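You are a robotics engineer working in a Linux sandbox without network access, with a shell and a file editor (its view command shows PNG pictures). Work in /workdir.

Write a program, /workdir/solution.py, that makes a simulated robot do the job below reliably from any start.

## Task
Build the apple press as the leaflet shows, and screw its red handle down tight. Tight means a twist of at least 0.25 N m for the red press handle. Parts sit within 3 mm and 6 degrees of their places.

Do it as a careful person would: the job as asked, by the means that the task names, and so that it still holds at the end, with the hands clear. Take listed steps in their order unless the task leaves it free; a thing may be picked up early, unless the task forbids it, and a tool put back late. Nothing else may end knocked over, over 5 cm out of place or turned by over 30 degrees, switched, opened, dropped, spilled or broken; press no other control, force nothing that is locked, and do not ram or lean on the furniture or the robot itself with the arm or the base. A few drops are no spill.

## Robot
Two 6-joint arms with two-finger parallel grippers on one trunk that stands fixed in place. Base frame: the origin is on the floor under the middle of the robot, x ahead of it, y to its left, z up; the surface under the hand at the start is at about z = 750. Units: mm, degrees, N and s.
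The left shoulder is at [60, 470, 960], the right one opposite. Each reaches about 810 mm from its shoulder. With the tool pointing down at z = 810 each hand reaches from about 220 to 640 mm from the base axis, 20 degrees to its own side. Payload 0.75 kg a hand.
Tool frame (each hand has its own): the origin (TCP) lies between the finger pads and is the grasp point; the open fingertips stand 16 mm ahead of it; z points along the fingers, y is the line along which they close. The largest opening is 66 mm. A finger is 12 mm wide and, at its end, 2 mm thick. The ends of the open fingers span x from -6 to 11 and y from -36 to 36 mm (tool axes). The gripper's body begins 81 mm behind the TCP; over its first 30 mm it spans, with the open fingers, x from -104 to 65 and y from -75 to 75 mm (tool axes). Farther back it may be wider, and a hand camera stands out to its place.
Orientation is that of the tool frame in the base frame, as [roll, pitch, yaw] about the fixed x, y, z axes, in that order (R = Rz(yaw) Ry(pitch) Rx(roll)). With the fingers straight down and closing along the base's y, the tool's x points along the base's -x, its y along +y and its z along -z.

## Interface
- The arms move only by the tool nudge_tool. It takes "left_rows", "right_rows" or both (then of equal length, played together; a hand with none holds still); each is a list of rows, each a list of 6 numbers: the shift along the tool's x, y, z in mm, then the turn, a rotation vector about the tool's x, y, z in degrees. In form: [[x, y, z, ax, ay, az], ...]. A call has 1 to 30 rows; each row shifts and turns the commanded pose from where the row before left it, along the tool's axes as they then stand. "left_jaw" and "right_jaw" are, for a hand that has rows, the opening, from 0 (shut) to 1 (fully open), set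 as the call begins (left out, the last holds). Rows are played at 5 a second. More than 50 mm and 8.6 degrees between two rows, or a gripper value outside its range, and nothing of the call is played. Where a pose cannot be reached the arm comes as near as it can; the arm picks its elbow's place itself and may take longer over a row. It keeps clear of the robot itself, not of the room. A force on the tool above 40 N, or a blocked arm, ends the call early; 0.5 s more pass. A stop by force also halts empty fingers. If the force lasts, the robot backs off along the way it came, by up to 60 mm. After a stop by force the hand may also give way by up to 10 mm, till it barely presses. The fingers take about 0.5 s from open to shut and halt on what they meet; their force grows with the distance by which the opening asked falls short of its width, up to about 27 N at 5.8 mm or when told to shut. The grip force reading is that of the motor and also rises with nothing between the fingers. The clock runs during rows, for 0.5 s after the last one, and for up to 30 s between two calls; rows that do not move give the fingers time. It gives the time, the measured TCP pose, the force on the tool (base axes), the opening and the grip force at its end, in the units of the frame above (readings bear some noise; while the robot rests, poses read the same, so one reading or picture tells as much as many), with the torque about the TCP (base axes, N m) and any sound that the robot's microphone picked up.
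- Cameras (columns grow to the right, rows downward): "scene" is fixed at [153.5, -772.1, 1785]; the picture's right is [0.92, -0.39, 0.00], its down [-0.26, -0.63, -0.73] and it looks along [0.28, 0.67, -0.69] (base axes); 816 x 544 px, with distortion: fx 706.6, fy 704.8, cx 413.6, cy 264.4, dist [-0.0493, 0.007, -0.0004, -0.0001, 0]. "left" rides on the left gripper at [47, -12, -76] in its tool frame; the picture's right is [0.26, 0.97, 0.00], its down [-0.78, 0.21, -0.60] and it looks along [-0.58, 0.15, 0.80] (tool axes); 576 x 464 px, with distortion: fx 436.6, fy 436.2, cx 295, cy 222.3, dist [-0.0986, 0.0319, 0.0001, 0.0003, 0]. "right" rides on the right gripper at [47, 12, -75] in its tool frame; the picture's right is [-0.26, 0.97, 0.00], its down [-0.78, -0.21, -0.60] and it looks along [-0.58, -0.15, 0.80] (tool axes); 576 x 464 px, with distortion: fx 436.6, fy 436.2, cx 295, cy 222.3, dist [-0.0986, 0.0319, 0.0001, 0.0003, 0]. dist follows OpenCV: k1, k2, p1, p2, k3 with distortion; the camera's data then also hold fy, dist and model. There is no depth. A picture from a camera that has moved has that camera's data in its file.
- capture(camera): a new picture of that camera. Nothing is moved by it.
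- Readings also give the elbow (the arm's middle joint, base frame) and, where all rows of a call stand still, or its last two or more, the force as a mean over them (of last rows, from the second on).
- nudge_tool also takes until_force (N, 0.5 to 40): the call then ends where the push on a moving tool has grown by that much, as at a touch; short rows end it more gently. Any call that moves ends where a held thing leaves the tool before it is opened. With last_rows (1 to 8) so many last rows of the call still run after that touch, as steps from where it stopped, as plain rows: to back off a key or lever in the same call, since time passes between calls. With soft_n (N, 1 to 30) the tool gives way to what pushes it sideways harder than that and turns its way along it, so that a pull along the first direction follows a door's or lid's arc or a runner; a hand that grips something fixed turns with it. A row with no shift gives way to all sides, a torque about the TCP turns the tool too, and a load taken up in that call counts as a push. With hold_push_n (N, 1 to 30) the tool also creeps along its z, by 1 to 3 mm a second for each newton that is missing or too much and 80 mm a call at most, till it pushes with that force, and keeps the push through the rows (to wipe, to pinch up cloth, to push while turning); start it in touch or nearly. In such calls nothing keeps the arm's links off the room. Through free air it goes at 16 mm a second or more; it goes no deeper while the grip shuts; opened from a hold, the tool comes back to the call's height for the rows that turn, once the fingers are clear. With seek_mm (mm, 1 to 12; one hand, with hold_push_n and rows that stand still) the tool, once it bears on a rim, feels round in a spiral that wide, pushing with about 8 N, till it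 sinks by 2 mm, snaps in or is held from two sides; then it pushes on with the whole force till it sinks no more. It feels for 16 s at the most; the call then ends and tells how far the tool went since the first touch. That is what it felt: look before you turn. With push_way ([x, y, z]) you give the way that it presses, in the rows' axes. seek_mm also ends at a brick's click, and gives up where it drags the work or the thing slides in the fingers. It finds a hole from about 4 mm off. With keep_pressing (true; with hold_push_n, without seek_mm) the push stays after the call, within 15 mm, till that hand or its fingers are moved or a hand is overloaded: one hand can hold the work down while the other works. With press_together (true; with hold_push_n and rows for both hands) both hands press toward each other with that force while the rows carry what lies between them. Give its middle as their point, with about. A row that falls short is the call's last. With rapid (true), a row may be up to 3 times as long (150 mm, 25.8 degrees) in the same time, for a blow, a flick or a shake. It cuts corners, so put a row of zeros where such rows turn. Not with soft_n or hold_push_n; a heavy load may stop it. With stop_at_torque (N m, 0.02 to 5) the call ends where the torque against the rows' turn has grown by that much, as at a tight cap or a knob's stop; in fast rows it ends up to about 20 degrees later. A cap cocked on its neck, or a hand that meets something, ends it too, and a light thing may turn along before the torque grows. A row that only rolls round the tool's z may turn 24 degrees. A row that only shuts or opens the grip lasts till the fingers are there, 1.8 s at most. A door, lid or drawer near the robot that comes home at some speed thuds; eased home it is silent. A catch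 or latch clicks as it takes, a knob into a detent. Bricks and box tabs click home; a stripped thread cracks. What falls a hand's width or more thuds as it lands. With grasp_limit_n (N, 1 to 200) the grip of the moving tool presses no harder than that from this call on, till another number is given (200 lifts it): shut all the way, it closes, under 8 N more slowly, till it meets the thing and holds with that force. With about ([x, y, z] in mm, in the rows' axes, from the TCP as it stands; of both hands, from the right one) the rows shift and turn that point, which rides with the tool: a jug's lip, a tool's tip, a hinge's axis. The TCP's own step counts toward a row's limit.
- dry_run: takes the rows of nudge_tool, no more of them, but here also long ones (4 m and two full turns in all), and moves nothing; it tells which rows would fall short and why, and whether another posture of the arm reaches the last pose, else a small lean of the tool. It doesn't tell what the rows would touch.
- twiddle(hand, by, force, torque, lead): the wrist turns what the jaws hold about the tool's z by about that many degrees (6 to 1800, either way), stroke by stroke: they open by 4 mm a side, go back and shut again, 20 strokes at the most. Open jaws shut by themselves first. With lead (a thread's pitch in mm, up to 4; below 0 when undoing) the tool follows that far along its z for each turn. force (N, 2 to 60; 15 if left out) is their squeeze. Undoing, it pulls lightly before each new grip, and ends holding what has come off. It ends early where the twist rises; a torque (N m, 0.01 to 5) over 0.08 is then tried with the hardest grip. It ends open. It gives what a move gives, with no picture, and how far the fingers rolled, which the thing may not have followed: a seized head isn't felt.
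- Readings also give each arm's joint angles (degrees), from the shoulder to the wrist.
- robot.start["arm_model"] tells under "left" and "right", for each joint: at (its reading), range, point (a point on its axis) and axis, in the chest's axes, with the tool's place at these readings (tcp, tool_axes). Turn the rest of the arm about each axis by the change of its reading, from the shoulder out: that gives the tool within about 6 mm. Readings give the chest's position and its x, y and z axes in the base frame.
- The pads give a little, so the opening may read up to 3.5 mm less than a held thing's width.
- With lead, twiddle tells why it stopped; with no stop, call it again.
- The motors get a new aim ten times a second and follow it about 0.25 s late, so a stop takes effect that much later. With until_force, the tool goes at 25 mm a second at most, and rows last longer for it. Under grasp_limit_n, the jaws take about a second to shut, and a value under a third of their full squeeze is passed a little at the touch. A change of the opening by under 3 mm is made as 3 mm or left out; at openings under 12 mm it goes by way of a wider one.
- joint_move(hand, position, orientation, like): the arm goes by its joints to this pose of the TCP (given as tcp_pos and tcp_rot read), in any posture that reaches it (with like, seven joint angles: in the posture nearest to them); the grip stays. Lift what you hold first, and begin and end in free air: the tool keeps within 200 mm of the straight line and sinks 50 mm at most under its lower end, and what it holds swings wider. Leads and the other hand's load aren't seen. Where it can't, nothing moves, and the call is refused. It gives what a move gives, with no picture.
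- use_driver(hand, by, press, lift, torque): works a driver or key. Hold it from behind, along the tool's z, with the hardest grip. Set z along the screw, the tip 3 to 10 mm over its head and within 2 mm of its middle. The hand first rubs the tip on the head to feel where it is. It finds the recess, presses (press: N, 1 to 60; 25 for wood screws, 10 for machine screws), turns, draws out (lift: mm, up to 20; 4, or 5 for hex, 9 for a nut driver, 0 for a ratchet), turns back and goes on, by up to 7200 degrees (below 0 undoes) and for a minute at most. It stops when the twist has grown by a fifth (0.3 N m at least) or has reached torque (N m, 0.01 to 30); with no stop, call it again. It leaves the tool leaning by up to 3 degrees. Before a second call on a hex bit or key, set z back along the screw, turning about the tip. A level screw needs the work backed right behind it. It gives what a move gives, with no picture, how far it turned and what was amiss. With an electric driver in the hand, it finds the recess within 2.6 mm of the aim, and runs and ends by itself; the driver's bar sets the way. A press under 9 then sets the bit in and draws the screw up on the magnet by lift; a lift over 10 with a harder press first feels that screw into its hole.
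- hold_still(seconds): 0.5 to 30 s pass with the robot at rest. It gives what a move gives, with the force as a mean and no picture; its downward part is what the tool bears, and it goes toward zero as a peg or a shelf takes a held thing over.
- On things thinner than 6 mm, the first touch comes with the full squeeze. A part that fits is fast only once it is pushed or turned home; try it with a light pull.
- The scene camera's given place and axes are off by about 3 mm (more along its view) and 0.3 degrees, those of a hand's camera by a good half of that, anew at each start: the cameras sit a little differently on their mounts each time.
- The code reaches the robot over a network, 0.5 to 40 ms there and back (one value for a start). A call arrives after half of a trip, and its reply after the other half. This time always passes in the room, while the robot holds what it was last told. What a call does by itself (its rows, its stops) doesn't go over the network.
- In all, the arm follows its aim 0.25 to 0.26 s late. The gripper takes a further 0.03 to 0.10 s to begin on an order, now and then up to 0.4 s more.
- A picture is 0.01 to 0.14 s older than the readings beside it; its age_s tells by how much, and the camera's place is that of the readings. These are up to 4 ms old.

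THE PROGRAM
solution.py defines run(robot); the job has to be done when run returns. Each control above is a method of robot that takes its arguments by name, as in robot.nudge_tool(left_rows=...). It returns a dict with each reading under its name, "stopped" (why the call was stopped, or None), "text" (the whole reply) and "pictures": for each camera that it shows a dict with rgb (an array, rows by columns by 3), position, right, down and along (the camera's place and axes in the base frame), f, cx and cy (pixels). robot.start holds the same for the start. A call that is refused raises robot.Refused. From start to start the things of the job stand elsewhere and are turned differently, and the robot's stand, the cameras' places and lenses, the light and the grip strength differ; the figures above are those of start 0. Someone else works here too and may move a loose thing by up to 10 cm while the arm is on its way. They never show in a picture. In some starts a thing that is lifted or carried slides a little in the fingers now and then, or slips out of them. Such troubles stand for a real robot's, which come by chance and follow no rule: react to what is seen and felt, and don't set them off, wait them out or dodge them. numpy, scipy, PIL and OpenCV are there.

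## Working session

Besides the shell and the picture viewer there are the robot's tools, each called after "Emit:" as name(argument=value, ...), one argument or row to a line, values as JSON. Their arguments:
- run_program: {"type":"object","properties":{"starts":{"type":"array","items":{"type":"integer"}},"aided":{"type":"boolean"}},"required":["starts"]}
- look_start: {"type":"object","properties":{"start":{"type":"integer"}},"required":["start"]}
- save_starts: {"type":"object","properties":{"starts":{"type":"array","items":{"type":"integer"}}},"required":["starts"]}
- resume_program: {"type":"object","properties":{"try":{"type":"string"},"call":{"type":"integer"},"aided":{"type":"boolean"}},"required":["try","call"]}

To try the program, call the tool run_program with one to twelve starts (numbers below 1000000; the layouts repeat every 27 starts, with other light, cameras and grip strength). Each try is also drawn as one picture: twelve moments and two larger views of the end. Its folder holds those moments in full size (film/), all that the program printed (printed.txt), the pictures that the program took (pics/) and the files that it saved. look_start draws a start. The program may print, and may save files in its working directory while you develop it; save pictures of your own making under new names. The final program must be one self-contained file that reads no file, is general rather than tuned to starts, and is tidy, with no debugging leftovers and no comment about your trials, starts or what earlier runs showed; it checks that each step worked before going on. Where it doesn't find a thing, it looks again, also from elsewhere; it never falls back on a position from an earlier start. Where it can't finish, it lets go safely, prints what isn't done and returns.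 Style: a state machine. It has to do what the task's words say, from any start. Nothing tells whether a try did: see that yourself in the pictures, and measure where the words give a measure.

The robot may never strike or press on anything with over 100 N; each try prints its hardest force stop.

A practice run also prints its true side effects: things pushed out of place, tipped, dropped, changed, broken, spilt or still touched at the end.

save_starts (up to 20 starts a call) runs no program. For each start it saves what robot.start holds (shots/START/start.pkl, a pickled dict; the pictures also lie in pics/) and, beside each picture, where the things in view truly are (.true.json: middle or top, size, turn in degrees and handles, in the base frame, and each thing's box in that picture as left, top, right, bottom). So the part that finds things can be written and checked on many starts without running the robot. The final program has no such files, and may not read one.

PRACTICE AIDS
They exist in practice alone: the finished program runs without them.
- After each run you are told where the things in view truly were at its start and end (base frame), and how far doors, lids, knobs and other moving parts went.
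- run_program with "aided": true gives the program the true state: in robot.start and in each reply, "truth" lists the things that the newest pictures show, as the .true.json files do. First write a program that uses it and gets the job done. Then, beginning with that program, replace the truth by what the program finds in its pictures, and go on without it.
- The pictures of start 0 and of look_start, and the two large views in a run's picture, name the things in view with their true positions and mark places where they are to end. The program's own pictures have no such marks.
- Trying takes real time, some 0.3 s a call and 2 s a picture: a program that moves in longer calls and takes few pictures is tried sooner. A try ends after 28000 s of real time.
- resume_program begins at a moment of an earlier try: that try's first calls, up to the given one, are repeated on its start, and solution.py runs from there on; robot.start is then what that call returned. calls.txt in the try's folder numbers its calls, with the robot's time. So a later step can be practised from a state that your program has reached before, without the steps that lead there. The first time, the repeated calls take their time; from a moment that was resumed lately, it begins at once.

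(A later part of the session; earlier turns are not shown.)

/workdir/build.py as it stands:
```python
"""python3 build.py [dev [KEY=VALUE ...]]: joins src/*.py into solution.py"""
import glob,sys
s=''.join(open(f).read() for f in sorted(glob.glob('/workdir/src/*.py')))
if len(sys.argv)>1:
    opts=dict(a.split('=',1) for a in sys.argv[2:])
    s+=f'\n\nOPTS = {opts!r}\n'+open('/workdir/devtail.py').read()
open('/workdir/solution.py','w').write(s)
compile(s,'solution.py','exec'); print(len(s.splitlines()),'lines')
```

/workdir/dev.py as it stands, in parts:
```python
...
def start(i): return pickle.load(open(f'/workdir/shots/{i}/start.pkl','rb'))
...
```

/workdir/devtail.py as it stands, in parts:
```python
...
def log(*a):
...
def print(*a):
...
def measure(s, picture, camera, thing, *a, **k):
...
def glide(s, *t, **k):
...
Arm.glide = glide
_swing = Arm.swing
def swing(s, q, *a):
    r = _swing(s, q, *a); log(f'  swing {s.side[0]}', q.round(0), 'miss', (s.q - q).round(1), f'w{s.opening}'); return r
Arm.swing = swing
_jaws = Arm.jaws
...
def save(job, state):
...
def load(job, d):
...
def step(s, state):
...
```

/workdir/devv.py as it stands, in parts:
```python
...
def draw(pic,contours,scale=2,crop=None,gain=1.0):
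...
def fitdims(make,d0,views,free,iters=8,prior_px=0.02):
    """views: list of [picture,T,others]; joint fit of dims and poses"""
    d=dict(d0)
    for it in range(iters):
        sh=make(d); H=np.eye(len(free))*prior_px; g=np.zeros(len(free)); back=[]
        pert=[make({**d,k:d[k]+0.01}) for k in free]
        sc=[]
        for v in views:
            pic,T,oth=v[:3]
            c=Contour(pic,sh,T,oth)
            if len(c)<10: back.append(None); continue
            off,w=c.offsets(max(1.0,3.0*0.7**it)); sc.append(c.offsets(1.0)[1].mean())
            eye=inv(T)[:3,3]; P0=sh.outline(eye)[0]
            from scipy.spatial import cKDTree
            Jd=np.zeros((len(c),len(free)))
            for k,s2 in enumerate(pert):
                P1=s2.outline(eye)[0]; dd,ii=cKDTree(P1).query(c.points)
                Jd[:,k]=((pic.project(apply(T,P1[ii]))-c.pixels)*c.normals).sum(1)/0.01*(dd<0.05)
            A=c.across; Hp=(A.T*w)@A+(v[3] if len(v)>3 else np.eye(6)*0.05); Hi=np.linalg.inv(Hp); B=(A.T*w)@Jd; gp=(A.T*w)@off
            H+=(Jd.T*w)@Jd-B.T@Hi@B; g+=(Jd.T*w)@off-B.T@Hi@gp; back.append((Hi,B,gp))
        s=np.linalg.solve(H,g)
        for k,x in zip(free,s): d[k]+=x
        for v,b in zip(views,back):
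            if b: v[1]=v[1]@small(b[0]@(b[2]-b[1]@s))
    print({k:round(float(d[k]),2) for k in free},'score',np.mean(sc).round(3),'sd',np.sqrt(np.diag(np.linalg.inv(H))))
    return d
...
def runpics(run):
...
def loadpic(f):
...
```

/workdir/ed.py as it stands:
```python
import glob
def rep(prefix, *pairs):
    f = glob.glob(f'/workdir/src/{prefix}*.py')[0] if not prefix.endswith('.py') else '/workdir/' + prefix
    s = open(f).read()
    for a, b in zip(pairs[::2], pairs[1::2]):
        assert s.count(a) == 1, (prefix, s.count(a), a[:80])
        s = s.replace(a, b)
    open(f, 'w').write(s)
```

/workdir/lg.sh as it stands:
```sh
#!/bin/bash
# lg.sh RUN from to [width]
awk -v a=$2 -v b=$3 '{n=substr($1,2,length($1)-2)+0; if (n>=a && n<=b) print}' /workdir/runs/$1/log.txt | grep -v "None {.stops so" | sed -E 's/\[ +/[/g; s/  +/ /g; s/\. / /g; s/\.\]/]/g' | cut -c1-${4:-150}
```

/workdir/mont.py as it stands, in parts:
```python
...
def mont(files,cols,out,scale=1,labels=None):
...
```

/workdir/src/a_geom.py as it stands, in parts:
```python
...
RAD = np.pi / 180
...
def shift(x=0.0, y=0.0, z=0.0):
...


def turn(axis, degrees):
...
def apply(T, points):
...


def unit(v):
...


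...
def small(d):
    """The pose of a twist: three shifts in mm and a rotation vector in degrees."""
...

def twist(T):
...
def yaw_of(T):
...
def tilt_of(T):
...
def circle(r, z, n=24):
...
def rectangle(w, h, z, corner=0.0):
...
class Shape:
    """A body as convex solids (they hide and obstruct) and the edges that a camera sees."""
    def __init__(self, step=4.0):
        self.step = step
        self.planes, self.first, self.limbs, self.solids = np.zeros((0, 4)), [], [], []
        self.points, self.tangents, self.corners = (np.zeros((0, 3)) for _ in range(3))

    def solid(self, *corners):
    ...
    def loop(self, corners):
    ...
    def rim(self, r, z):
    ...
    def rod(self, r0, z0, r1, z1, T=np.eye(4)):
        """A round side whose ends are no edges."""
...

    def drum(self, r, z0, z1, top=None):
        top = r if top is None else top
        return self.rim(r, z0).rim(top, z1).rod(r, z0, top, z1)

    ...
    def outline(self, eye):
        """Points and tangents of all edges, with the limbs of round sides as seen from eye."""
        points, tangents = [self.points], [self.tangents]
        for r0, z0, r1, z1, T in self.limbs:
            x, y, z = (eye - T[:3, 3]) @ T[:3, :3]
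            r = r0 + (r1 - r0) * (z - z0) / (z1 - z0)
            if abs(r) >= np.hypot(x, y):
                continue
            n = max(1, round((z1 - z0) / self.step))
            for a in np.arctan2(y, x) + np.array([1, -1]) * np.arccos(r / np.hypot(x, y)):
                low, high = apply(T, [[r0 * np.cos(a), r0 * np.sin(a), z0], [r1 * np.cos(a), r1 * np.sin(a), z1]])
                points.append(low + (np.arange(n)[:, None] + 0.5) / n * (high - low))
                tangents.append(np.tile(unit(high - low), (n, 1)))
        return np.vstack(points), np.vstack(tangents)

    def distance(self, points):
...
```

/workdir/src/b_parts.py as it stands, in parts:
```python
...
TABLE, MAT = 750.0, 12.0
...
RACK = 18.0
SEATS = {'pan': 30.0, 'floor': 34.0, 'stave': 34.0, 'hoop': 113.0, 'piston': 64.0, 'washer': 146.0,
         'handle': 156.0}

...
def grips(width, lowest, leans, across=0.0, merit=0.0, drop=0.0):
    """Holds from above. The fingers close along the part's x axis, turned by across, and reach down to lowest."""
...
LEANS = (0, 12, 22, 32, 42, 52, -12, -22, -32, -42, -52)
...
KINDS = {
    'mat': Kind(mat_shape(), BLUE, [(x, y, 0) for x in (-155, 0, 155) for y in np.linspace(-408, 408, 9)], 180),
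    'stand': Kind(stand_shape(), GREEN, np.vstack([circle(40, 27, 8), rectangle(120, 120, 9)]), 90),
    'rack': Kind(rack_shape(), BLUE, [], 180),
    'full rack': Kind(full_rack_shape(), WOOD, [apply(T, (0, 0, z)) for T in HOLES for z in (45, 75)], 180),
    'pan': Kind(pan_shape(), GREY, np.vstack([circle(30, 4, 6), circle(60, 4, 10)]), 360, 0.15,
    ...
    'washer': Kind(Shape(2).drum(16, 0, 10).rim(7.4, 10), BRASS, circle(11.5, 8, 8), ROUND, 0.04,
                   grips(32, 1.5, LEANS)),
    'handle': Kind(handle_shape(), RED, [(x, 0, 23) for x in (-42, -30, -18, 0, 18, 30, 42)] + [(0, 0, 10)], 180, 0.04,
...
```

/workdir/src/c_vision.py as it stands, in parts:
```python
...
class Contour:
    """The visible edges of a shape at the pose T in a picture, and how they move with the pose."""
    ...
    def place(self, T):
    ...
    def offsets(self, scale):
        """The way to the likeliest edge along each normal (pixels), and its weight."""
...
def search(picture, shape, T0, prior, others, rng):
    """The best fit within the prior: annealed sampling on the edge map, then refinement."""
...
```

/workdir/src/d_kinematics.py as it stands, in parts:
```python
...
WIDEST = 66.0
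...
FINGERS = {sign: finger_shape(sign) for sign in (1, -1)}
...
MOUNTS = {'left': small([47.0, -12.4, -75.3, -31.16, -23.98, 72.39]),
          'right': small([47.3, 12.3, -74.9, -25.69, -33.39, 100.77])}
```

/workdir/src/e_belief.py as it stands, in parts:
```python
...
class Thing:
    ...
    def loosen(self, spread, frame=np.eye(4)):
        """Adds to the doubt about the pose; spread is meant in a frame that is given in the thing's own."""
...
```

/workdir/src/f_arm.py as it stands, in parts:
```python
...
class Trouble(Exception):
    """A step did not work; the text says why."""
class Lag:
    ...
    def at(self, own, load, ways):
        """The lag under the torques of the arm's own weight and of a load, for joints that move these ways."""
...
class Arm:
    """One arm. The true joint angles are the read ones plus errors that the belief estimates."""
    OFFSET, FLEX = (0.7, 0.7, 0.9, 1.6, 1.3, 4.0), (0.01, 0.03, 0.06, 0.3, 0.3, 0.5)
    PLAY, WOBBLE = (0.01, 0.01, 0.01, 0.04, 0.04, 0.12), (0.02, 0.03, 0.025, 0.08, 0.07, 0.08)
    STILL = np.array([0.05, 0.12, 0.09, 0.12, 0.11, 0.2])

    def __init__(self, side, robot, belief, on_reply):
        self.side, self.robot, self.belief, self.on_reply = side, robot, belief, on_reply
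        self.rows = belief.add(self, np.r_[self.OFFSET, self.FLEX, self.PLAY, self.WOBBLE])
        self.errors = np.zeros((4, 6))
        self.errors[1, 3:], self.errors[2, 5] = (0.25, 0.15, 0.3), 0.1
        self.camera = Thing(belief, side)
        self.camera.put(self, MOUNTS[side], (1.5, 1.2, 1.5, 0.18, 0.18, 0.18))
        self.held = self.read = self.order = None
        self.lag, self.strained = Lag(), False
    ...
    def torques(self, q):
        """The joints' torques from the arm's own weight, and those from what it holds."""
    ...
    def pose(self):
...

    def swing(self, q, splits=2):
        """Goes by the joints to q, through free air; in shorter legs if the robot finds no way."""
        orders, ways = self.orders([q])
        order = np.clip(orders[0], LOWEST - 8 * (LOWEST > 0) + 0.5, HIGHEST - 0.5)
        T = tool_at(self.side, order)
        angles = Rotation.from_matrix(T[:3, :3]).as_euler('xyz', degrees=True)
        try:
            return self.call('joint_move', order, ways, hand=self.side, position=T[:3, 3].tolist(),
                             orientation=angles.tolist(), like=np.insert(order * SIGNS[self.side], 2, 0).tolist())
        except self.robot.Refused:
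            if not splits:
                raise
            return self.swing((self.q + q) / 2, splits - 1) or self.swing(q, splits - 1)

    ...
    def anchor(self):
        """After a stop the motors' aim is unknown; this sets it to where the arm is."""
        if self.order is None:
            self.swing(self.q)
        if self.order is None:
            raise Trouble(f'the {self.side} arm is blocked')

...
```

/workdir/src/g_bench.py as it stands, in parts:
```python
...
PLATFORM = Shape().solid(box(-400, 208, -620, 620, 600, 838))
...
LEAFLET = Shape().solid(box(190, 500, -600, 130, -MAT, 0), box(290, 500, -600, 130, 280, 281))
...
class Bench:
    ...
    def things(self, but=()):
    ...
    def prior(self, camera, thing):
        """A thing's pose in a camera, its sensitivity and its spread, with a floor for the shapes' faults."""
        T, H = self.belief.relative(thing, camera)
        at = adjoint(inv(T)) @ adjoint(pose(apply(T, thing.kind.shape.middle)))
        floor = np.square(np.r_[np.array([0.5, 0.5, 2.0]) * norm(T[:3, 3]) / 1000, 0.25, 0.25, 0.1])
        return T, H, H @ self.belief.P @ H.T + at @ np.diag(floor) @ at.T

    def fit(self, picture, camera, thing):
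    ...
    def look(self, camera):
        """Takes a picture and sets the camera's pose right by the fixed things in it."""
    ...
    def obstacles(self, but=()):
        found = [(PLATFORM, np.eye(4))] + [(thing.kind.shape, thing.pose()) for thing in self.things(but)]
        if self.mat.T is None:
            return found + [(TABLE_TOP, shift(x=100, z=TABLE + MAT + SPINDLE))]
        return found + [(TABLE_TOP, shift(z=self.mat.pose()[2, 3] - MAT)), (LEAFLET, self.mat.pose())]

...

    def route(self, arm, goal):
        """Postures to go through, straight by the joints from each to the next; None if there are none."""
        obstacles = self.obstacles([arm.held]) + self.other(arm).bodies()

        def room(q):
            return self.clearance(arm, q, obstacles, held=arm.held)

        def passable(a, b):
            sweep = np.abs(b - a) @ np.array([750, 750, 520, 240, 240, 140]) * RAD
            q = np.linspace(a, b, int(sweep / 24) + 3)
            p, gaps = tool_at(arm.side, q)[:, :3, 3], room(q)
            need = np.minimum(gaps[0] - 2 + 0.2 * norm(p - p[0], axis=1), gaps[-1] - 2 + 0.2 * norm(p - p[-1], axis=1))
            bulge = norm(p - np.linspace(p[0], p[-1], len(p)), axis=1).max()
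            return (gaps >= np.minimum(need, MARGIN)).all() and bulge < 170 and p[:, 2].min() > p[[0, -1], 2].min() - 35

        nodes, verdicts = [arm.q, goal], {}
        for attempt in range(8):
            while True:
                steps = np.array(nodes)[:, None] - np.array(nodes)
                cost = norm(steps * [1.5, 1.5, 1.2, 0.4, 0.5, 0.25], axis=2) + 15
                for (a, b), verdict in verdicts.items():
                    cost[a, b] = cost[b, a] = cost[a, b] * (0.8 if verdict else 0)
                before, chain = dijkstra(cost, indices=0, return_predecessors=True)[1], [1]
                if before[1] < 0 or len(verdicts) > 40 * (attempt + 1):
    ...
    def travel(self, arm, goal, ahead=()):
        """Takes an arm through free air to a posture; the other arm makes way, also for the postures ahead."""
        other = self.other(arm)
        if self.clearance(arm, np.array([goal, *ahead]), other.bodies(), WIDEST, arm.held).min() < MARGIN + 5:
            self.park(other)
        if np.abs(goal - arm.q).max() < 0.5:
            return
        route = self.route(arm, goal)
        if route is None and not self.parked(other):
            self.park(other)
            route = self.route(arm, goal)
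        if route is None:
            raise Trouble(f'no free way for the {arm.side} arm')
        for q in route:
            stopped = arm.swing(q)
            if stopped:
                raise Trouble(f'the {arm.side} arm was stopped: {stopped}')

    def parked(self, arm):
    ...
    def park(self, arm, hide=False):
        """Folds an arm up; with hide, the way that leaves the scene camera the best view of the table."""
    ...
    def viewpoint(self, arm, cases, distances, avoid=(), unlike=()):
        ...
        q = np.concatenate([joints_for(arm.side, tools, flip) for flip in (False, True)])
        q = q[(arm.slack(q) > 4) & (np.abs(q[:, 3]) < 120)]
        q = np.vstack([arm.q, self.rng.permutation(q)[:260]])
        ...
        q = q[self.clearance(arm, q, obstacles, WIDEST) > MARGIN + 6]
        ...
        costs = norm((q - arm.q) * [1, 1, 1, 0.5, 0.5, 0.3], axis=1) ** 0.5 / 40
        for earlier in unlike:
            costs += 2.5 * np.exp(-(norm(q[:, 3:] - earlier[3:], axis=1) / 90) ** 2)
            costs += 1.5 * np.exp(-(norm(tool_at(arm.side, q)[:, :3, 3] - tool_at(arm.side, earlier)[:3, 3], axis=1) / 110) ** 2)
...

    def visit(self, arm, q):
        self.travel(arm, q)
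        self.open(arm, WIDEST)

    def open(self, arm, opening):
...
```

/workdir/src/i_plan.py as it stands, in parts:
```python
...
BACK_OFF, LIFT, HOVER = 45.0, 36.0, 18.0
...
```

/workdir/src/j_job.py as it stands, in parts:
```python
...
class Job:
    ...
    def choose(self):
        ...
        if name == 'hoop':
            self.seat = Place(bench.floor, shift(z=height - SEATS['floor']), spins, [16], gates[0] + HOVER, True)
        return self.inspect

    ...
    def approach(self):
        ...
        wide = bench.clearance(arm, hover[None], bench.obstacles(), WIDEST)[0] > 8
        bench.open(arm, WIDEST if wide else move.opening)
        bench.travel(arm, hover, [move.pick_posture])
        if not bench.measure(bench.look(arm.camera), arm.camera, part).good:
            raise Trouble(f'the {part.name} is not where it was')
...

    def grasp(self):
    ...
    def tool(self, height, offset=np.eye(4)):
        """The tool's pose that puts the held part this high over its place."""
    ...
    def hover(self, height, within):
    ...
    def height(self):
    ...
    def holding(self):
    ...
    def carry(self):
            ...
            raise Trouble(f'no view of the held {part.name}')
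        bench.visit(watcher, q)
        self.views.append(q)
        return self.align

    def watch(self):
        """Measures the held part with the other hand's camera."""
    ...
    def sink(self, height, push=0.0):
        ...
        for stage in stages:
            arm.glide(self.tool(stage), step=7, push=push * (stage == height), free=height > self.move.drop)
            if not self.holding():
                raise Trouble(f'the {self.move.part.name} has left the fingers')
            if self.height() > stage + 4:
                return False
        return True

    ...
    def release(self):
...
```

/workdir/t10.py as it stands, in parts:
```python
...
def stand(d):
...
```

```bash
cd /workdir && cat > p1.py <<'E'
from ed import rep
rep('b_', "'hoop': 113.0", "'hoop': 107.5", "'handle': 156.0}", "'handle': 166.0}",
    "grips(32, 1.5, LEANS)),", "grips(32, 1.5, LEANS, drop=13)),")
rep('f_', '''    def swing(self, q, splits=2):
        """Goes by the joints to q, through free air; in shorter legs if the robot finds no way."""
''', '''    def swing(self, goal):
        """Goes by the joints through free air. Stretched out, the shoulder has strength for short legs only."""
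        legs = np.linspace(self.q, goal, int(abs(goal[1] - self.q[1]) / 4) + 2)
        heavy = [sum(self.torques(q))[1] > self.HEAVY for q in legs] + [True]
        for k in range(1, len(legs)):
            stopped = (heavy[k] or heavy[k + 1]) and self.leg(legs[k])
            if stopped:
                raise Trouble(f'the {self.side} arm was stopped: {stopped}')

    def leg(self, q, splits=2):
        """One joint move; in halves if the robot finds no way."""
''', "return self.swing((self.q + q) / 2, splits - 1) or self.swing(q, splits - 1)",
    "return self.leg(0.55 * self.q + 0.45 * q, splits - 1) or self.leg(q, splits - 1)",
    "            self.swing(self.q)\n", "            self.leg(self.q)\n",
    "    STILL = np.array([0.05, 0.12, 0.09, 0.12, 0.11, 0.2])\n", "    STILL = np.array([0.05, 0.12, 0.09, 0.12, 0.11, 0.2])\n    HEAVY = 8.4\n")
rep('g_', "    def route(self, arm, goal):\n        \"\"\"Postures to go through, straight by the joints from each to the next; None if there are none.\"\"\"",
    "    def route(self, arm, goal, direct=True):\n        \"\"\"Postures to go through, straight by the joints from each to the next; None if there are none.\"\"\"",
    "nodes, verdicts = [arm.q, goal], {}", "nodes, verdicts = [arm.q, goal], {} if direct else {(0, 1): False}",
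    '''        route = self.route(arm, goal)
        if route is None and not self.parked(other):
            self.park(other)
            route = self.route(arm, goal)
        if route is None:
            raise Trouble(f'no free way for the {arm.side} arm')
        for q in route:
            stopped = arm.swing(q)
            if stopped:
                raise Trouble(f'the {arm.side} arm was stopped: {stopped}')
''', '''        for attempt in range(3):
            route = self.route(arm, goal, direct=not attempt)
            if route is None and not self.parked(other):
                self.park(other)
                route = self.route(arm, goal)
            try:
                for q in route or ():
                    arm.swing(q)
            except self.robot.Refused:
                continue
            if route:
                return
        raise Trouble(f'no free way for the {arm.side} arm')
''',
    '''        found = [(PLATFORM, np.eye(4))] + [(thing.kind.shape, thing.pose()) for thing in self.things(but)]
''', '''        found = [(PLATFORM, np.eye(4))] + [(thing.kind.shape, shift(z=-1.5 * (thing is self.mat)) @ thing.pose())
                                           for thing in self.things(but)]
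''', "shift(z=self.mat.pose()[2, 3] - MAT)), (LEAFLET", "shift(z=self.mat.pose()[2, 3] - MAT - 1.5)), (LEAFLET",
    "0.25, 0.25, 0.1])\n        return T, H, H @ self.belief.P @ H.T + at @ np.diag(floor) @ at.T",
    "0.25, 0.25, 0.1])\n        slender = np.diag([0, 0, 0, 0, 0, 9.0 * (thing.name == 'stave')])\n        return T, H, H @ self.belief.P @ H.T + at @ np.diag(floor) @ at.T + slender",
    "        for earlier in unlike:\n", "        costs += [0.8 * max(0, arm.torques(posture)[0][1] - arm.HEAVY) for posture in q]\n        for earlier in unlike:\n",
    '''    def visit(self, arm, q):
        self.travel(arm, q)
        self.open(arm, WIDEST)
''', '''    def visit(self, arm, q, opening=WIDEST, ahead=()):
        """Takes an empty hand to a posture; its jaws close before the way and open after it."""
        self.open(arm, min(opening, arm.opening))
        self.travel(arm, q, ahead)
        self.open(arm, opening)
''')
rep('j_', '''        bench.open(arm, WIDEST if wide else move.opening)
        bench.travel(arm, hover, [move.pick_posture])
''', '''        bench.visit(arm, hover, WIDEST if wide else move.opening, [move.pick_posture])
''', '''        bench.visit(watcher, q)
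        self.views.append(q)
''', '''        self.views.append(q)
        bench.visit(watcher, q)
        bench.travel(arm, postures[0])
''', '''            arm.glide(self.tool(stage), step=7, push=push * (stage == height), free=height > self.move.drop)
            if not self.holding():
                raise Trouble(f'the {self.move.part.name} has left the fingers')
            if self.height() > stage + 4:
                return False
''', '''            for _ in range(2):
                stopped = arm.glide(self.tool(stage), step=7, push=push * (stage == height), free=height > self.move.drop)
                if not self.holding():
                    raise Trouble(f'the {self.move.part.name} has left the fingers')
                if stopped:
                    raise Trouble(f'the {self.move.part.name} has met something')
                if self.height() < stage + 4:
                    break
            else:
                return False
''', "shift(z=height - SEATS['floor']), spins, [16], gates[0] + HOVER, True)", "shift(z=height - SEATS['floor']), spins, [21], gates[0] + HOVER, True)")
rep('devtail.py', '''_swing = Arm.swing
def swing(s, q, *a):''', '''_swing = Arm.leg
def swing(s, q, *a):''', 'Arm.swing = swing', 'Arm.leg = swing')
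E
python3 p1.py && cat > hk2.py <<'E'
# handle: place on the spindle, step by step
b=job.bench
st=job.choose
while st.__name__!='lower': st=job.step(st)
m=job.move; arm=m.arm; h=b.handle
def own():
    f=b.measure(b.look(arm.camera),arm.camera,h); log('own', twist(m.grasp@h.T).round(1))
def H(): return (inv(b.stand.pose())@h.pose())
own()
job.hover(9,0.9); job.watch(); own(); job.hover(9,0.9)
for z in (5,2,-1,-4):
    arm.glide(job.tool(z),step=3,free=False); log('z',z,H()[:3,3].round(1),round(tilt_of(H()),1))
arm.glide(job.tool(job.height()),push=4); log('pushed',H()[:3,3].round(1),round(tilt_of(H()),1))
job.watch(); own(); log('seen',H()[:3,3].round(1),round(tilt_of(H()),1))
z=H()[2,3]
m.place.T=m.place.T@shift(z=z-166)
job.release()
h.loosen((0,0,0,4,4,5))
b.measure(b.look(arm.camera),arm.camera,h); b.measure(b.look(b.right.camera),b.right.camera,h)
log('released',H()[:3,3].round(1),round(tilt_of(H()),1), yaw_of(H()))
save(job,job.choose)
print('released',H()[:3,3].round(1),round(tilt_of(H()),1), yaw_of(H()))
E
python3 build.py dev resume=015_start2:682 hook=hk2.py
```

```text
1873 lines
```

Emit:
resume_program(
  try="015_start2",
  call=678,
)

```text
start 2: the program ran to its end; ended at 1011 s after 44 calls; force stops 0; side effects: none; picture: runs/018_start2/film.png
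truly, at the start (base frame, mm): steel juice pan middle [612.0, 459.0, 772.0], turned -108.0 degrees; black slotted floor middle [386.0, 516.0, 777.0], turned 156.0 degrees; beech stave middle [363.0, 28.0, 807.0], turned 0.0 degrees; beech stave middle [363.0, -17.0, 807.0], turned 0.0 degrees; beech stave middle [363.0, -62.0, 807.0], turned 0.0 degrees; beech stave middle [363.0, -107.0, 807.0], turned 0.0 degrees; beech stave middle [363.0, -152.0, 807.0], turned 0.0 degrees; beech stave middle [363.0, -197.0, 807.0], turned 0.0 degrees; beech stave middle [418.0, 28.0, 807.0], turned 0.0 degrees; beech stave middle [418.0, -17.0, 807.0], turned 0.0 degrees; beech stave middle [418.0, -62.0, 807.0], turned 0.0 degrees; beech stave middle [418.0, -107.0, 807.0], turned 0.0 degrees; beech stave middle [418.0, -152.0, 807.0], turned 0.0 degrees; beech stave middle [418.0, -197.0, 807.0], turned 0.0 degrees; steel hoop middle [510.0, -40.0, 771.0], turned 83.0 degrees; green press piston middle [550.0, -190.0, 803.0], turned -153.0 degrees
truly, at the end (base frame, mm): steel juice pan middle [519.0, 181.0, 802.0], turned -92.0 degrees; black slotted floor middle [533.0, 180.0, 811.0], turned 178.0 degrees; beech stave middle [531.0, 128.0, 841.0], turned 88.0 degrees; beech stave middle [577.0, 152.0, 841.0], turned -32.0 degrees; beech stave middle [561.0, 224.0, 841.0], turned 58.0 degrees; beech stave middle [535.0, 232.0, 841.0], turned 87.0 degrees; beech stave middle [489.0, 208.0, 841.0], turned -32.0 degrees; beech stave middle [579.0, 204.0, 841.0], turned 27.0 degrees; beech stave middle [557.0, 134.0, 841.0], turned 118.0 degrees; beech stave middle [505.0, 136.0, 841.0], turned 58.0 degrees; beech stave middle [487.0, 156.0, 841.0], turned 28.0 degrees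; beech stave middle [481.0, 182.0, 841.0], turned -2.0 degrees; beech stave middle [509.0, 226.0, 841.0], turned -62.0 degrees; steel hoop middle [532.0, 180.0, 879.0], turned 108.0 degrees; green press piston middle [532.0, 180.0, 867.0], turned -123.0 degrees; brass thrust washer middle [533.0, 180.0, 912.0], turned 23.0 degrees
[726] released [ -0.6  -0.4 167.3] 0.5 167.05195096451197
seated 17 troubles 2 real 114 cpu 7
```

```bash
cd /workdir; ./lg.sh 018_start2 683 730 160 | grep -v swing; python3 show.py 018_start2 690:730 cols=4 scale=1 && ls runs/018_start2
```

```text
[684] jaws l 66.0 -> 65.7
[686] found l handle n76 s0.68 [394.1 146.8 762.4] yaw 145.5 tilt 0.2
[686] == plan seated 17 t 968.0
[686] move left handle at [394 147 762] w28.8 lean 22 merit 7.3 final True to [535 180 928] [-46 28 111 13 20 -23] [-34 27 74 9 58 -22]
[686] == approach seated 17 t 968.0
[690] see l pan n124 s0.81 u4 d238 OK off [-0.4 0.6 -0.4 0 0.2 0.1] sd [0.5 0.5 0.5 0.2 0.3 0.3]
[690] see l floor n73 s0.67 u10 d237 OK off [-0 -0.2 -0.5 -0.6 0.2 0.1] sd [0.3 0.4 0.3 0.3 0.2 0.2]
[690] see l handle n112 s0.59 u19 d148 OK off [-0.7 -0.3 0.8 -0 0.3 0.9] sd [0.6 0.6 0.3 0.3 0.3 0.4]
[690] == grasp seated 17 t 974.0
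[691] jaws l 48.8 -> 48.7
[692] glide l miss [-0.3 0.4 -0.5] [0 -0.1 0 ] F [-3 2 1] w48.7
[693] glide l miss [0.3 -0.2 -0.2] [-0 -0.1 0 ] F [-3 2 2] w48.7
[694] jaws l 0.0 -> 28.5
[695] glide l miss [0.5 -0.7 0.1] [0.1 -0.1 -0.2] F [1 0 -4] w28.5
[695] == carry seated 17 t 981.4
[698] == align seated 17 t 987.1
[700] see r pan n267 s0.90 u1 d416 OK off [-0.1 0.2 0.3 -0.1 0.1 -0.1] sd [0.8 0.7 0.9 0.3 0.2 0.2]
[700] see r floor n211 s0.77 u1 d412 OK off [-0.6 0.1 0.8 -0 0 -0.1] sd [0.6 0.3 0.7 0.2 0.3 0.2]
[700] see r stand n88 s0.65 u4 d444 OK off [0.8 0.5 -0.3 0.2 -0.4 -0.1] sd [0.4 0.7 0.7 0.3 0.2 0.2]
[700] see r handle n70 s0.76 u3 d291 OK off [0.5 -0.5 -1 -0.5 -0.7 -1.6] sd [1.9 1 1.7 1.6 2.8 1.2]
[701] glide l miss [-1.3 -2.4 -0.6] [0.1 -0 -0.2] F [6 -3 -1] w28.5
[702] glide l miss [-1.2 -2 -0.9] [-0.2 0.2 -0.2] F [3 -1 -2] w28.5
[704] see l handle n86 s0.49 u41 d104 BAD off [0.8 0.4 1.1 0.2 0.7 1.9] sd [0.5 0.5 0.6 0.8 0.6 0.6]
[704] own [0.5 -0.2 -0.8 -0.4 -0.7 -1.5]
[705] glide l miss [0.3 -0.3 -1.6] [0.2 0 -0.4] F [0 0 2] w28.5
[707] see r pan n266 s0.90 u1 d416 OK off [0.1 0.3 0.1 -0.1 0 -0.1] sd [0.3 0.6 0.7 0.3 0.2 0.2]
[707] see r floor n210 s0.75 u1 d412 OK off [-0.6 0.1 0.7 -0 -0 -0 ] sd [0.6 0.3 0.7 0.2 0.3 0.2]
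[707] see r handle n68 s0.73 u1 d301 OK off [-0.1 0.3 0.1 0.1 0.5 -0.4] sd [0.4 0.7 0.7 0.8 0.6 0.6]
[709] see l handle n86 s0.42 u24 d104 BAD off [0.7 0.3 1 0.3 0.4 1 ] sd [0.4 0.4 0.6 0.6 0.5 0.5]
[709] own [0.4 -0.2 -0.8 -0.4 -0.3 -1.8]
[710] glide l miss [0.8 0.3 2 ] [0.2 0.1 0 ] F [-4 3 -2] w28.5
[711] glide l miss [0.5 0.3 0.5] [0.2 0 -0.1] F [1 -1 2] w28.5
[711] z 5 [0.5 0.4 171.5] 0.2
[712] glide l miss [0.1 0.2 1.2] [0 -0 -0.1] F [3 -2 -1] w28.5
[712] z 2 [0.1 0.2 169.2] 0.0
[713] glide l miss [0.3 0.1 0.7] [-0 -0.2 -0.1] F [-4 3 6] w28.5
[713] z -1 [0.4 0.1 165.7] 0.2
[714] glide l miss [0.5 0 3.8] [-0.1 -0.3 -0.1] F [-4 1 11] w28.5
[714] z -4 [0.6 0 165.8] 0.3
[715] glide l miss [-0 0.2 0.2] [-0.1 -0 -0.1] push4 F [1 1 -2] w28.5
[715] pushed [0 0.2 166 ] 0.1
[717] see r pan n266 s0.89 u1 d416 OK off [0.2 0.1 0.1 -0.1 0 -0.1] sd [0.3 0.6 0.7 0.3 0.2 0.2]
[717] see r floor n210 s0.77 u1 d412 OK off [-0.5 0.1 0.6 -0 0 -0 ] sd [0.6 0.3 0.6 0.2 0.3 0.2]
[717] see r handle n67 s0.71 u0 d306 OK off [0 -0 0 -0.2 0.2 -0.2] sd [0.4 0.6 0.7 0.7 0.4 0.5]
[719] see l handle n86 s0.40 u16 d104 BAD off [0.9 0.3 1.2 0.2 0.5 -0.2] sd [0.4 0.4 0.6 0.6 0.4 0.4]
[719] own [0.4 -0.2 -0.8 -0.6 -0.1 -1.9]
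[719] seen [-0.1 0.2 165.9] 0.3
[720] glide l miss [0.1 -0 0 ] [0 -0 -0.2] F [2 -2 -3] w28.5
[721] jaws l 34.0 -> 34.4
[722] glide l miss [0.6 1.4 0.7] [-0.3 -0.2 0.3] F [1 -1 -2] w34.4
[724] see l handle n108 s0.66 u1 d147 OK off [0.8 0.3 1.7 0.4 0.6 2.5] sd [0.9 0.9 3 4.2 4.2 5.4]
[726] see r pan n268 s0.89 u2 d415 OK off [0.3 -0.2 0.1 -0.1 0 -0.1] sd [0.3 0.6 0.7 0.3 0.2 0.2]
[726] see r floor n210 s0.77 u1 d411 OK off [-0.2 0.2 0.5 -0 0 -0 ] sd [0.6 0.3 0.6 0.2 0.3 0.2]
[726] see r handle n127 s0.63 u12 d303 OK off [-0.2 0.9 0.1 0 -0.8 -0.5] sd [0.5 0.6 0.7 0.3 0.4 0.3]
[726] released [-0.6 -0.4 167.3] 0.5 167.05195096451197
[726] PRINT released [-0.6 -0.4 167.3] 0.5 167.05195096451197
calls.txt
cp_0682.pkl
cp_0726.pkl
film
film.png
log.txt
ov_0686_left.pkl
ov_0690_left.pkl
ov_0700_right.pkl
ov_0704_left.pkl
ov_0707_right.pkl
ov_0709_left.pkl
ov_0717_right.pkl
ov_0719_left.pkl
ov_0724_left.pkl
ov_0726_right.pkl
pics
printed.txt
solution.py
start.pkl
```

```bash
cd /workdir && python3 show.py 018_start2 690 704 724 726 cols=2 scale=1.5
```

```text
Traceback (most recent call last):
  File "/workdir/show.py", line 16, in <module>
    im=cv2.imread(pics[n]); im=np.clip(im*float(o.get('gain',1.3)),0,255).astype(np.uint8); im=cv2.resize(im,None,fx=S,fy=S,interpolation=cv2.INTER_CUBIC if S>1 else cv2.INTER_AREA)
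                  ~~~~^^^
KeyError: 690
```

View /workdir/v/a.png

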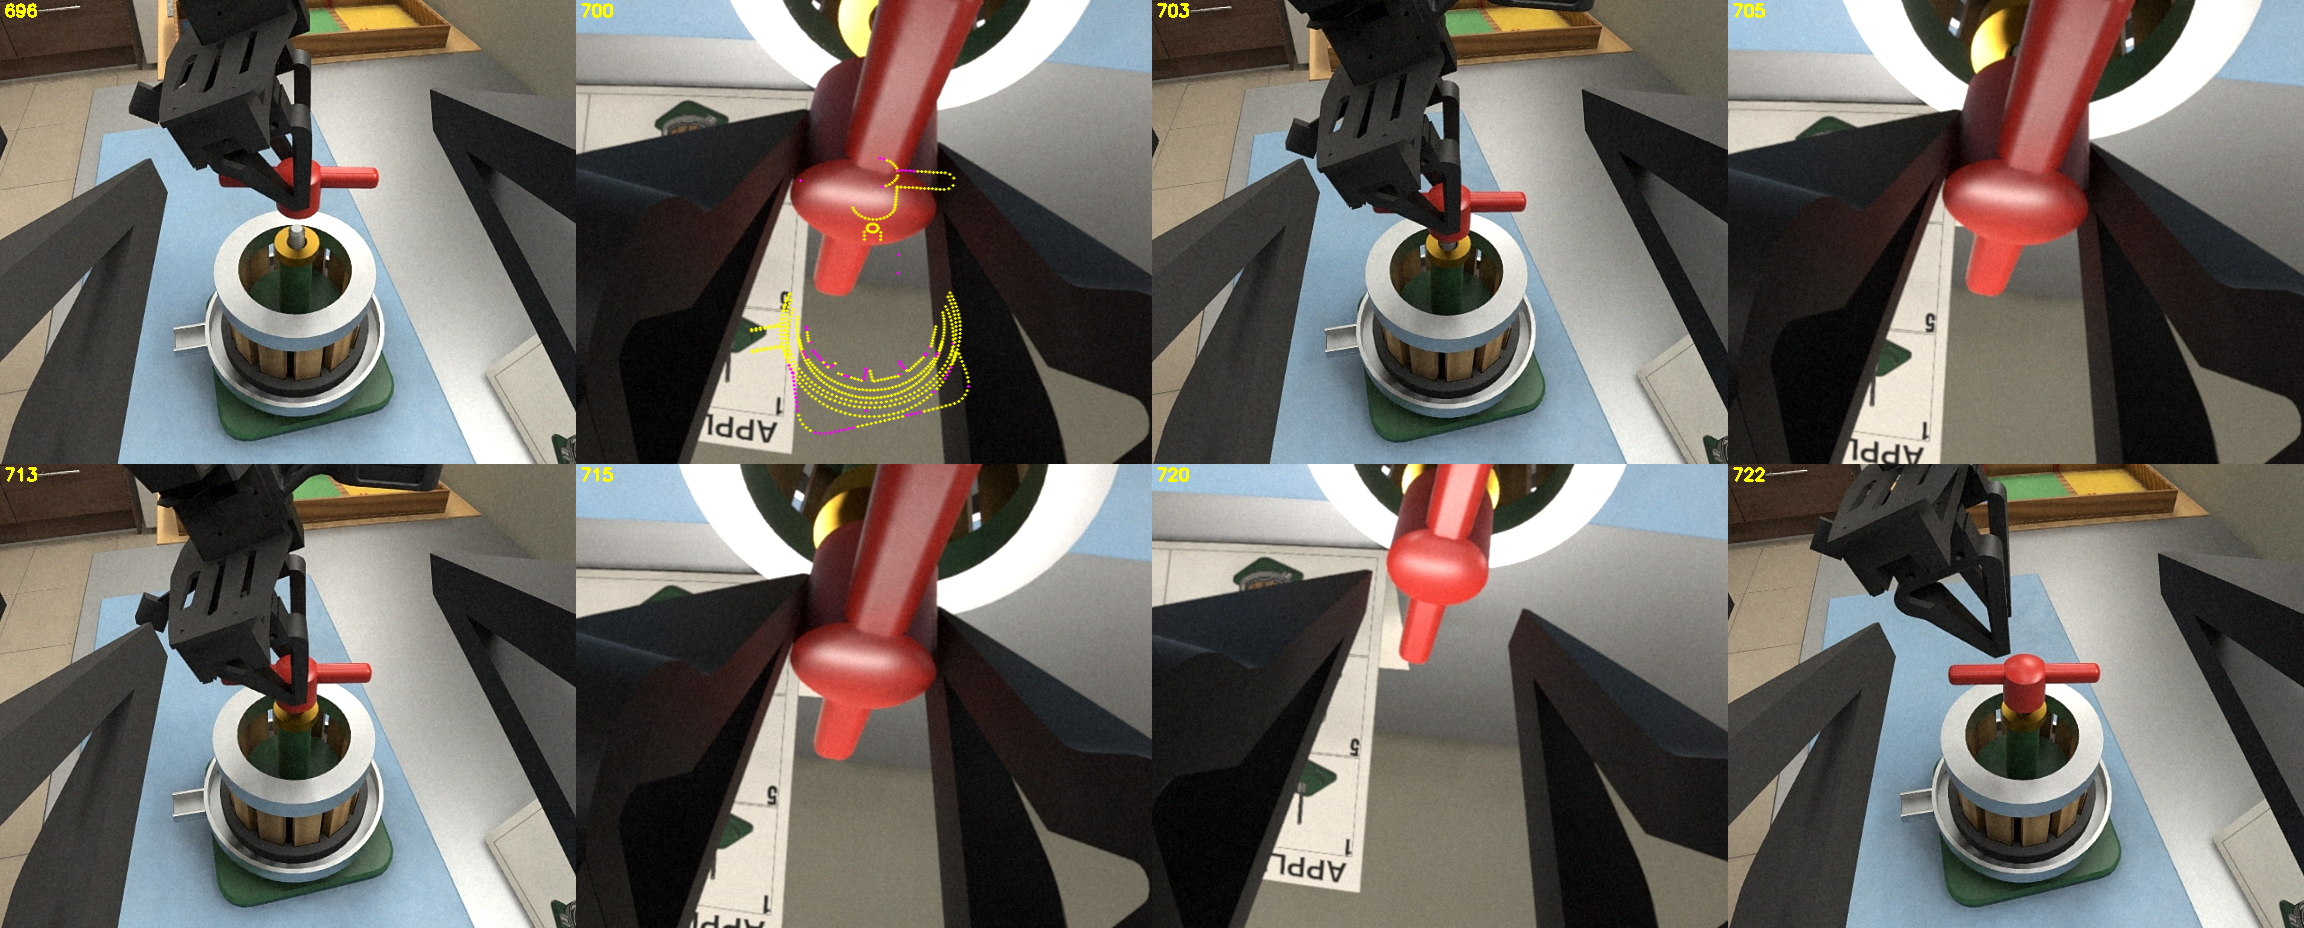

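```bash
cd /workdir && cp runs/018_start2/cp_0726.pkl runs/018_start2/cp_0722.pkl && cat > t24.py <<'E'
from devv import *
P=runpics('018_start2'); print(sorted(P))
def make(d):
    s=Shape(2.5).rim(d['r'],0).rod(d['r'],0,d['r'],d['zc'])
    a=np.array([0,20,40,60,78])*RAD
    rs,zs=d['r']*np.cos(a),d['zc']+d['dome']*np.sin(a)
    for k in range(4): s.rod(rs[k],zs[k],rs[k+1],zs[k+1])
    w,h,c,L=d['w'],d['h'],d['c'],d['L']
    for way in (90,-90):
        T=shift(z=d['zb'])@turn('y',way)
        for m in rectangle(2*(h-c),2*(w-c),0): s.rod(c,13,c,L-d['e'],T@pose(m)).rod(c,L-d['e'],c*0.4,L,T@pose(m))
        s.solid(apply(T,rectangle(2*h,2*w,13,c)),apply(T,rectangle(2*h,2*w,L-d['e'],c)),apply(T,rectangle(2*h-1.2*c,2*w-1.2*c,L,0.4*c)))
        s.loop(apply(T,rectangle(2*h-1.2*c,2*w-1.2*c,L)))
    return s
d0=dict(r=14.4,zc=25,dome=5.5,w=5,h=5,c=3,L=50,zb=23,e=2.2)
views=[]; rng=np.random.default_rng(0)
cp=pickle.load(open('runs/018_start2/cp_0726.pkl','rb'))
class R: start=pickle.load(open('runs/018_start2/start.pkl','rb'))
import re
sh=make(d0)
for n in (682,686,700,720,722):
    pic=loadpic(P[n]); ov=pickle.load(open(f'runs/018_start2/ov_{n+4:04d}_{"right" if n==722 else "left"}.pkl','rb'))[-1]
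    # pose from the told camera
    W={682:shift(394,147,762)@turn('z',145.5),686:shift(394,147,762)@turn('z',145.5)}.get(n,shift(534,180,762+(184 if n==700 else 167))@turn('z',167))
    T=inv(pic.told)@W; best=None
    c=Contour(pic,KINDS['handle'].shape,T,[]); 
    for it in range(6):
        c=Contour(pic,KINDS['handle'].shape,T,[])
        from scipy.spatial import cKDTree
        dd,ii=cKDTree(c.pixels).query(ov[:,:2]); e=ov[:,:2]-c.pixels[ii]
        if it==0: e[:]=ov[:,:2].mean(0)-c.pixels.mean(0) if n!=700 else e
        J=c.motion[ii].reshape(-1,6); T=T@small(np.linalg.solve(J.T@J+np.eye(6)*20,J.T@e.ravel()))
    for it in range(25):
        c=Contour(pic,KINDS['handle'].shape,T,[]); dd,ii=cKDTree(c.pixels).query(ov[:,:2]); e=((ov[:,:2]-c.pixels[ii])*c.normals[ii]).sum(1)
        J=c.across[ii]; T=T@small(np.linalg.solve(J.T@J+np.eye(6)*2,J.T@e))
    oth=[]
    if n in(700,720,682,686):
        half={700:28.5,720:34.4}.get(n,66)/2
        oth=[(s,inv(MOUNTS['left'])@shift(y=g*half),1.2) for g,s in FINGERS.items()]
    f=search(pic,sh,T,np.diag(np.square([1.5,1.5,1.5,2,2,2])),oth,rng); print(n,f.score,f.count); views.append([pic,f.T,oth])
d=fitdims(make,d0,views,['zc','dome','w','h','c','L','zb','e'],iters=10,prior_px=0.5)
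sh=make(d); cs=[Contour(v[0],sh,v[1],v[2]) for v in views]; print([round(c.offsets(1.0)[1].mean(),2) for c in cs])
mont([draw(v[0],[c],2,600,1.3) for v,c in zip(views,cs)],3,'v/a.png',1)
pickle.dump([(v[1],v[2]) for v in views],open('hv.pkl','wb')) if 0 else None
E
python3 t24.py
```

```text
[678, 682, 686, 696, 700, 703, 705, 713, 715, 720, 722]
682 0.7093635083935736 72
686 0.6049939263452112 103
700 0.6754007389433435 95
720 0.5747133134680739 97
722 0.6495854371067575 108
{'zc': 27.05, 'dome': 4.49, 'w': 4.5, 'h': 7.56, 'c': 4.51, 'L': 49.07, 'zb': 22.72, 'e': 1.7} score 0.793 sd [0.42 1.4  0.04 0.1  0.04 0.42 0.38 0.43]
[np.float64(0.93), np.float64(0.81), np.float64(0.66), np.float64(0.62), np.float64(0.94)]
```

View /workdir/v/a.png

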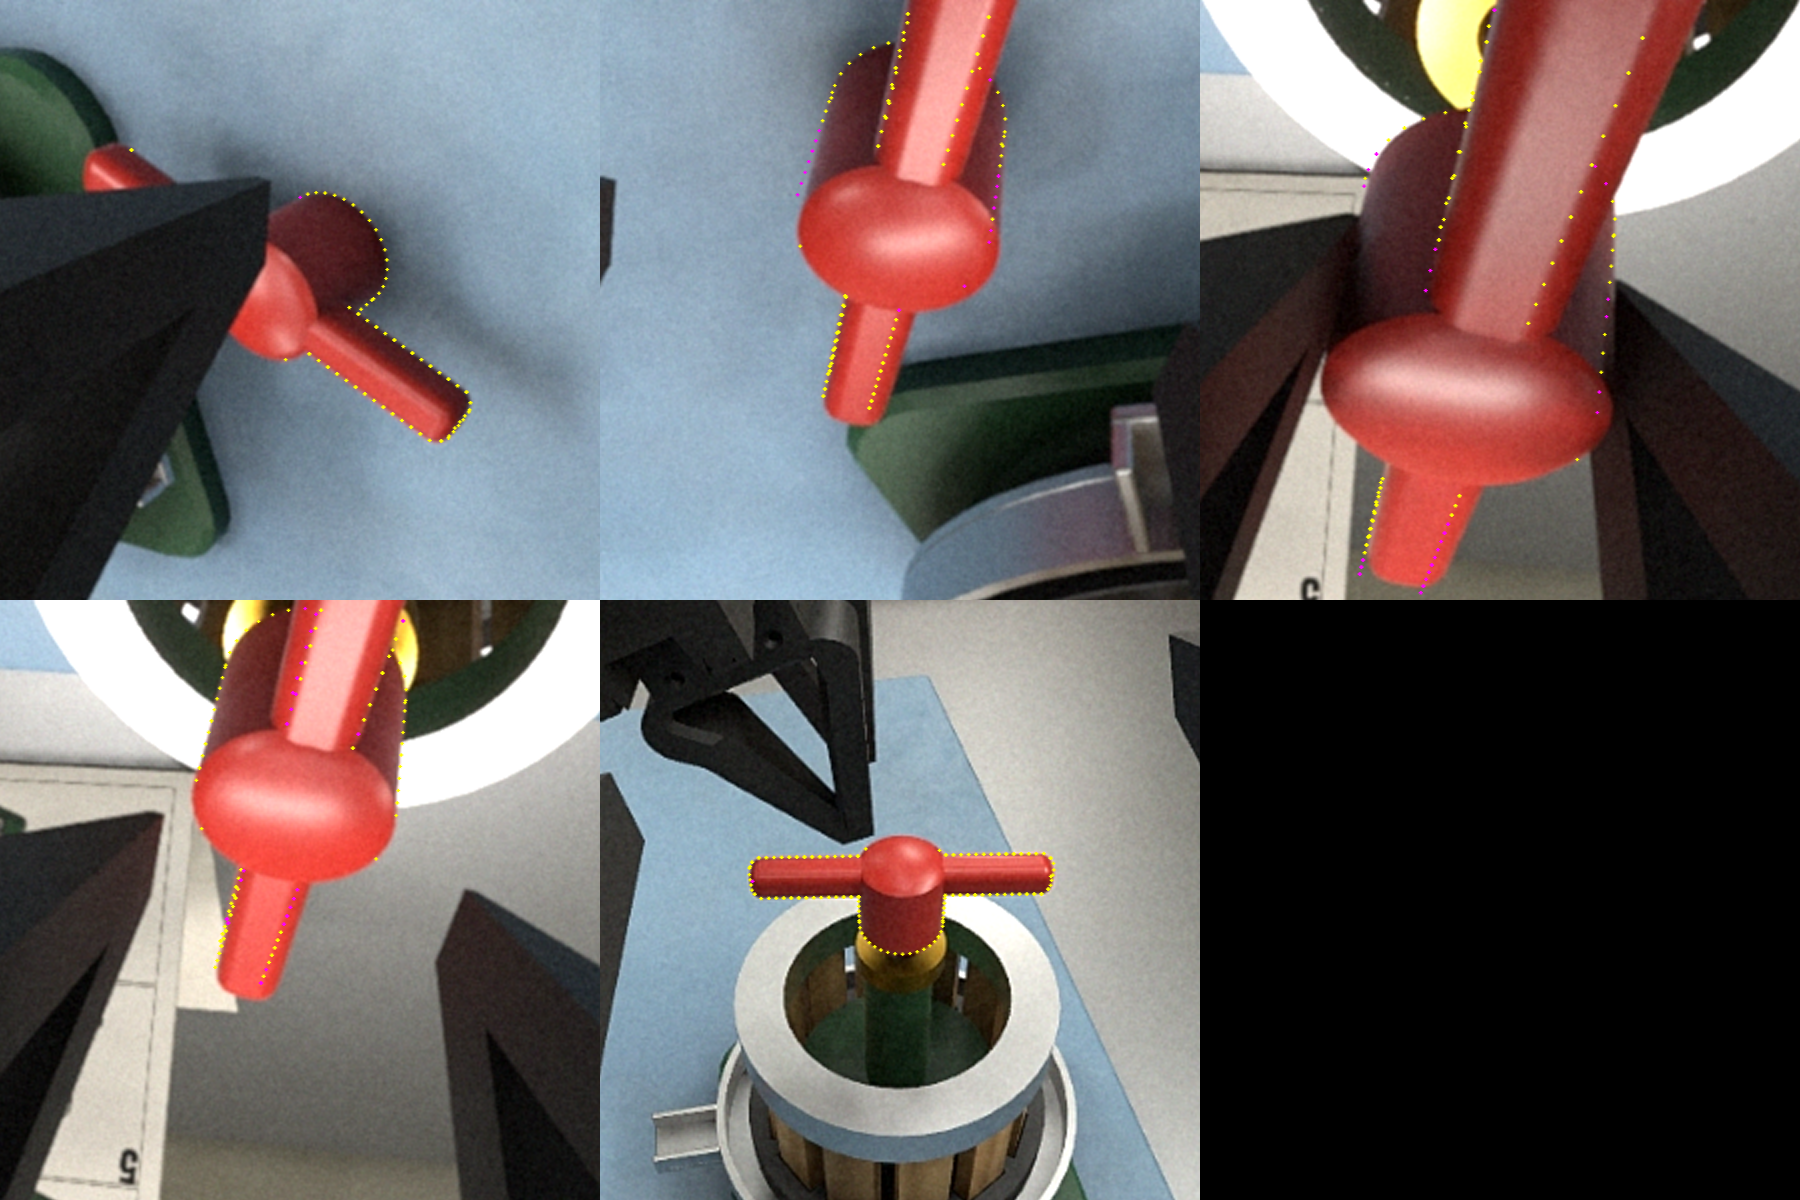

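```bash
cd /workdir && cat > p2.py <<'E'
from ed import rep
rep('a_', "self.planes, self.first, self.limbs, self.solids = np.zeros((0, 4)), [], [], []", "self.planes, self.first, self.limbs, self.blobs, self.solids = np.zeros((0, 4)), [], [], [], []",
'''    def drum(self''', '''    def blob(self, *corners):
        """A rounded solid, of which only the silhouette shows."""
        self.blobs.append(self.solid(*corners).solids[-1])
        return self

    def drum(self''',
'''        return np.vstack(points), np.vstack(tangents)
''', '''        for corners in self.blobs:
            ahead = corners.mean(axis=0) - eye
            flat = (corners - eye) * (ahead @ ahead / np.maximum((corners - eye) @ ahead, 1))[:, None]
            ring = ConvexHull(flat @ np.linalg.svd(ahead[None])[2][1:].T).vertices
            ring = np.r_[ring, ring[0]]
            ways = np.diff(flat[ring], axis=0)
            ends = np.r_[0, np.cumsum(norm(ways, axis=1))]
            at = np.arange(0, min(ends[-1], 600), self.step)
            points.append(np.array([np.interp(at, ends, axis) for axis in corners[ring].T]).T)
            tangents.append(unit(ways[np.searchsorted(ends, at, 'right') - 1]))
        return np.vstack(points), np.vstack(tangents)
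''')
s=open('t24.py').read()
a=s.index('def make'); b=s.index('views=[]')
s=s[:a]+'''def make(d):
    s=Shape(2.5).rim(d['r'],0).rod(d['r'],0,d['r'],d['zc'])
    s.blob(*[circle(d['rd']*np.cos(a*RAD),d['zc']+d['dome']*np.sin(a*RAD)) for a in (-30,0,30,55,75)])
    w,h,c,L=d['w'],d['h'],d['c'],d['L']
    T=shift(z=d['zb'])@turn('y',90)
    s.blob(*[apply(T,rectangle(2*(h-k*c),2*(w-k*c),sg*(L-e*c),c*(1-k))) for sg in(1,-1) for k,e in((0,1),(0.29,0.29),(0.9,0))])
    return s
d0=dict(r=14.4,rd=14.4,zc=30,dome=5,w=6,h=7,c=3,L=50,zb=23)
'''+s[b:]
s=s.replace("['zc','dome','w','h','c','L','zb','e']","['r','rd','zc','dome','w','h','c','zb']")
open('t24.py','w').write(s)
s=open('devv.py').read()
s=s.replace("pert=[make({**d,k:d[k]+0.01}) for k in free]","pert=[make({**d,k:d[k]+0.002}) for k in free]").replace(".sum(1)/0.01*(dd<0.05)",".sum(1)/0.002*(dd<0.05)")
open('devv.py','w').write(s)
E
python3 p2.py; python3 t24.py
```

```text
[678, 682, 686, 696, 700, 703, 705, 713, 715, 720, 722]
682 0.7010334091783426 72
686 0.8260616774527959 99
700 0.7079537998114903 77
720 0.755642552399781 99
722 0.6679082955904625 125
{'r': 14.34, 'rd': 14.49, 'zc': 28.16, 'dome': 3.35, 'w': 5.99, 'h': 5.96, 'c': 4.17, 'zb': 23.23} score 0.898 sd [0.08 0.07 0.24 0.27 0.04 0.19 0.3  0.21]
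[np.float64(0.94), np.float64(0.92), np.float64(0.83), np.float64(0.85), np.float64(0.96)]
```

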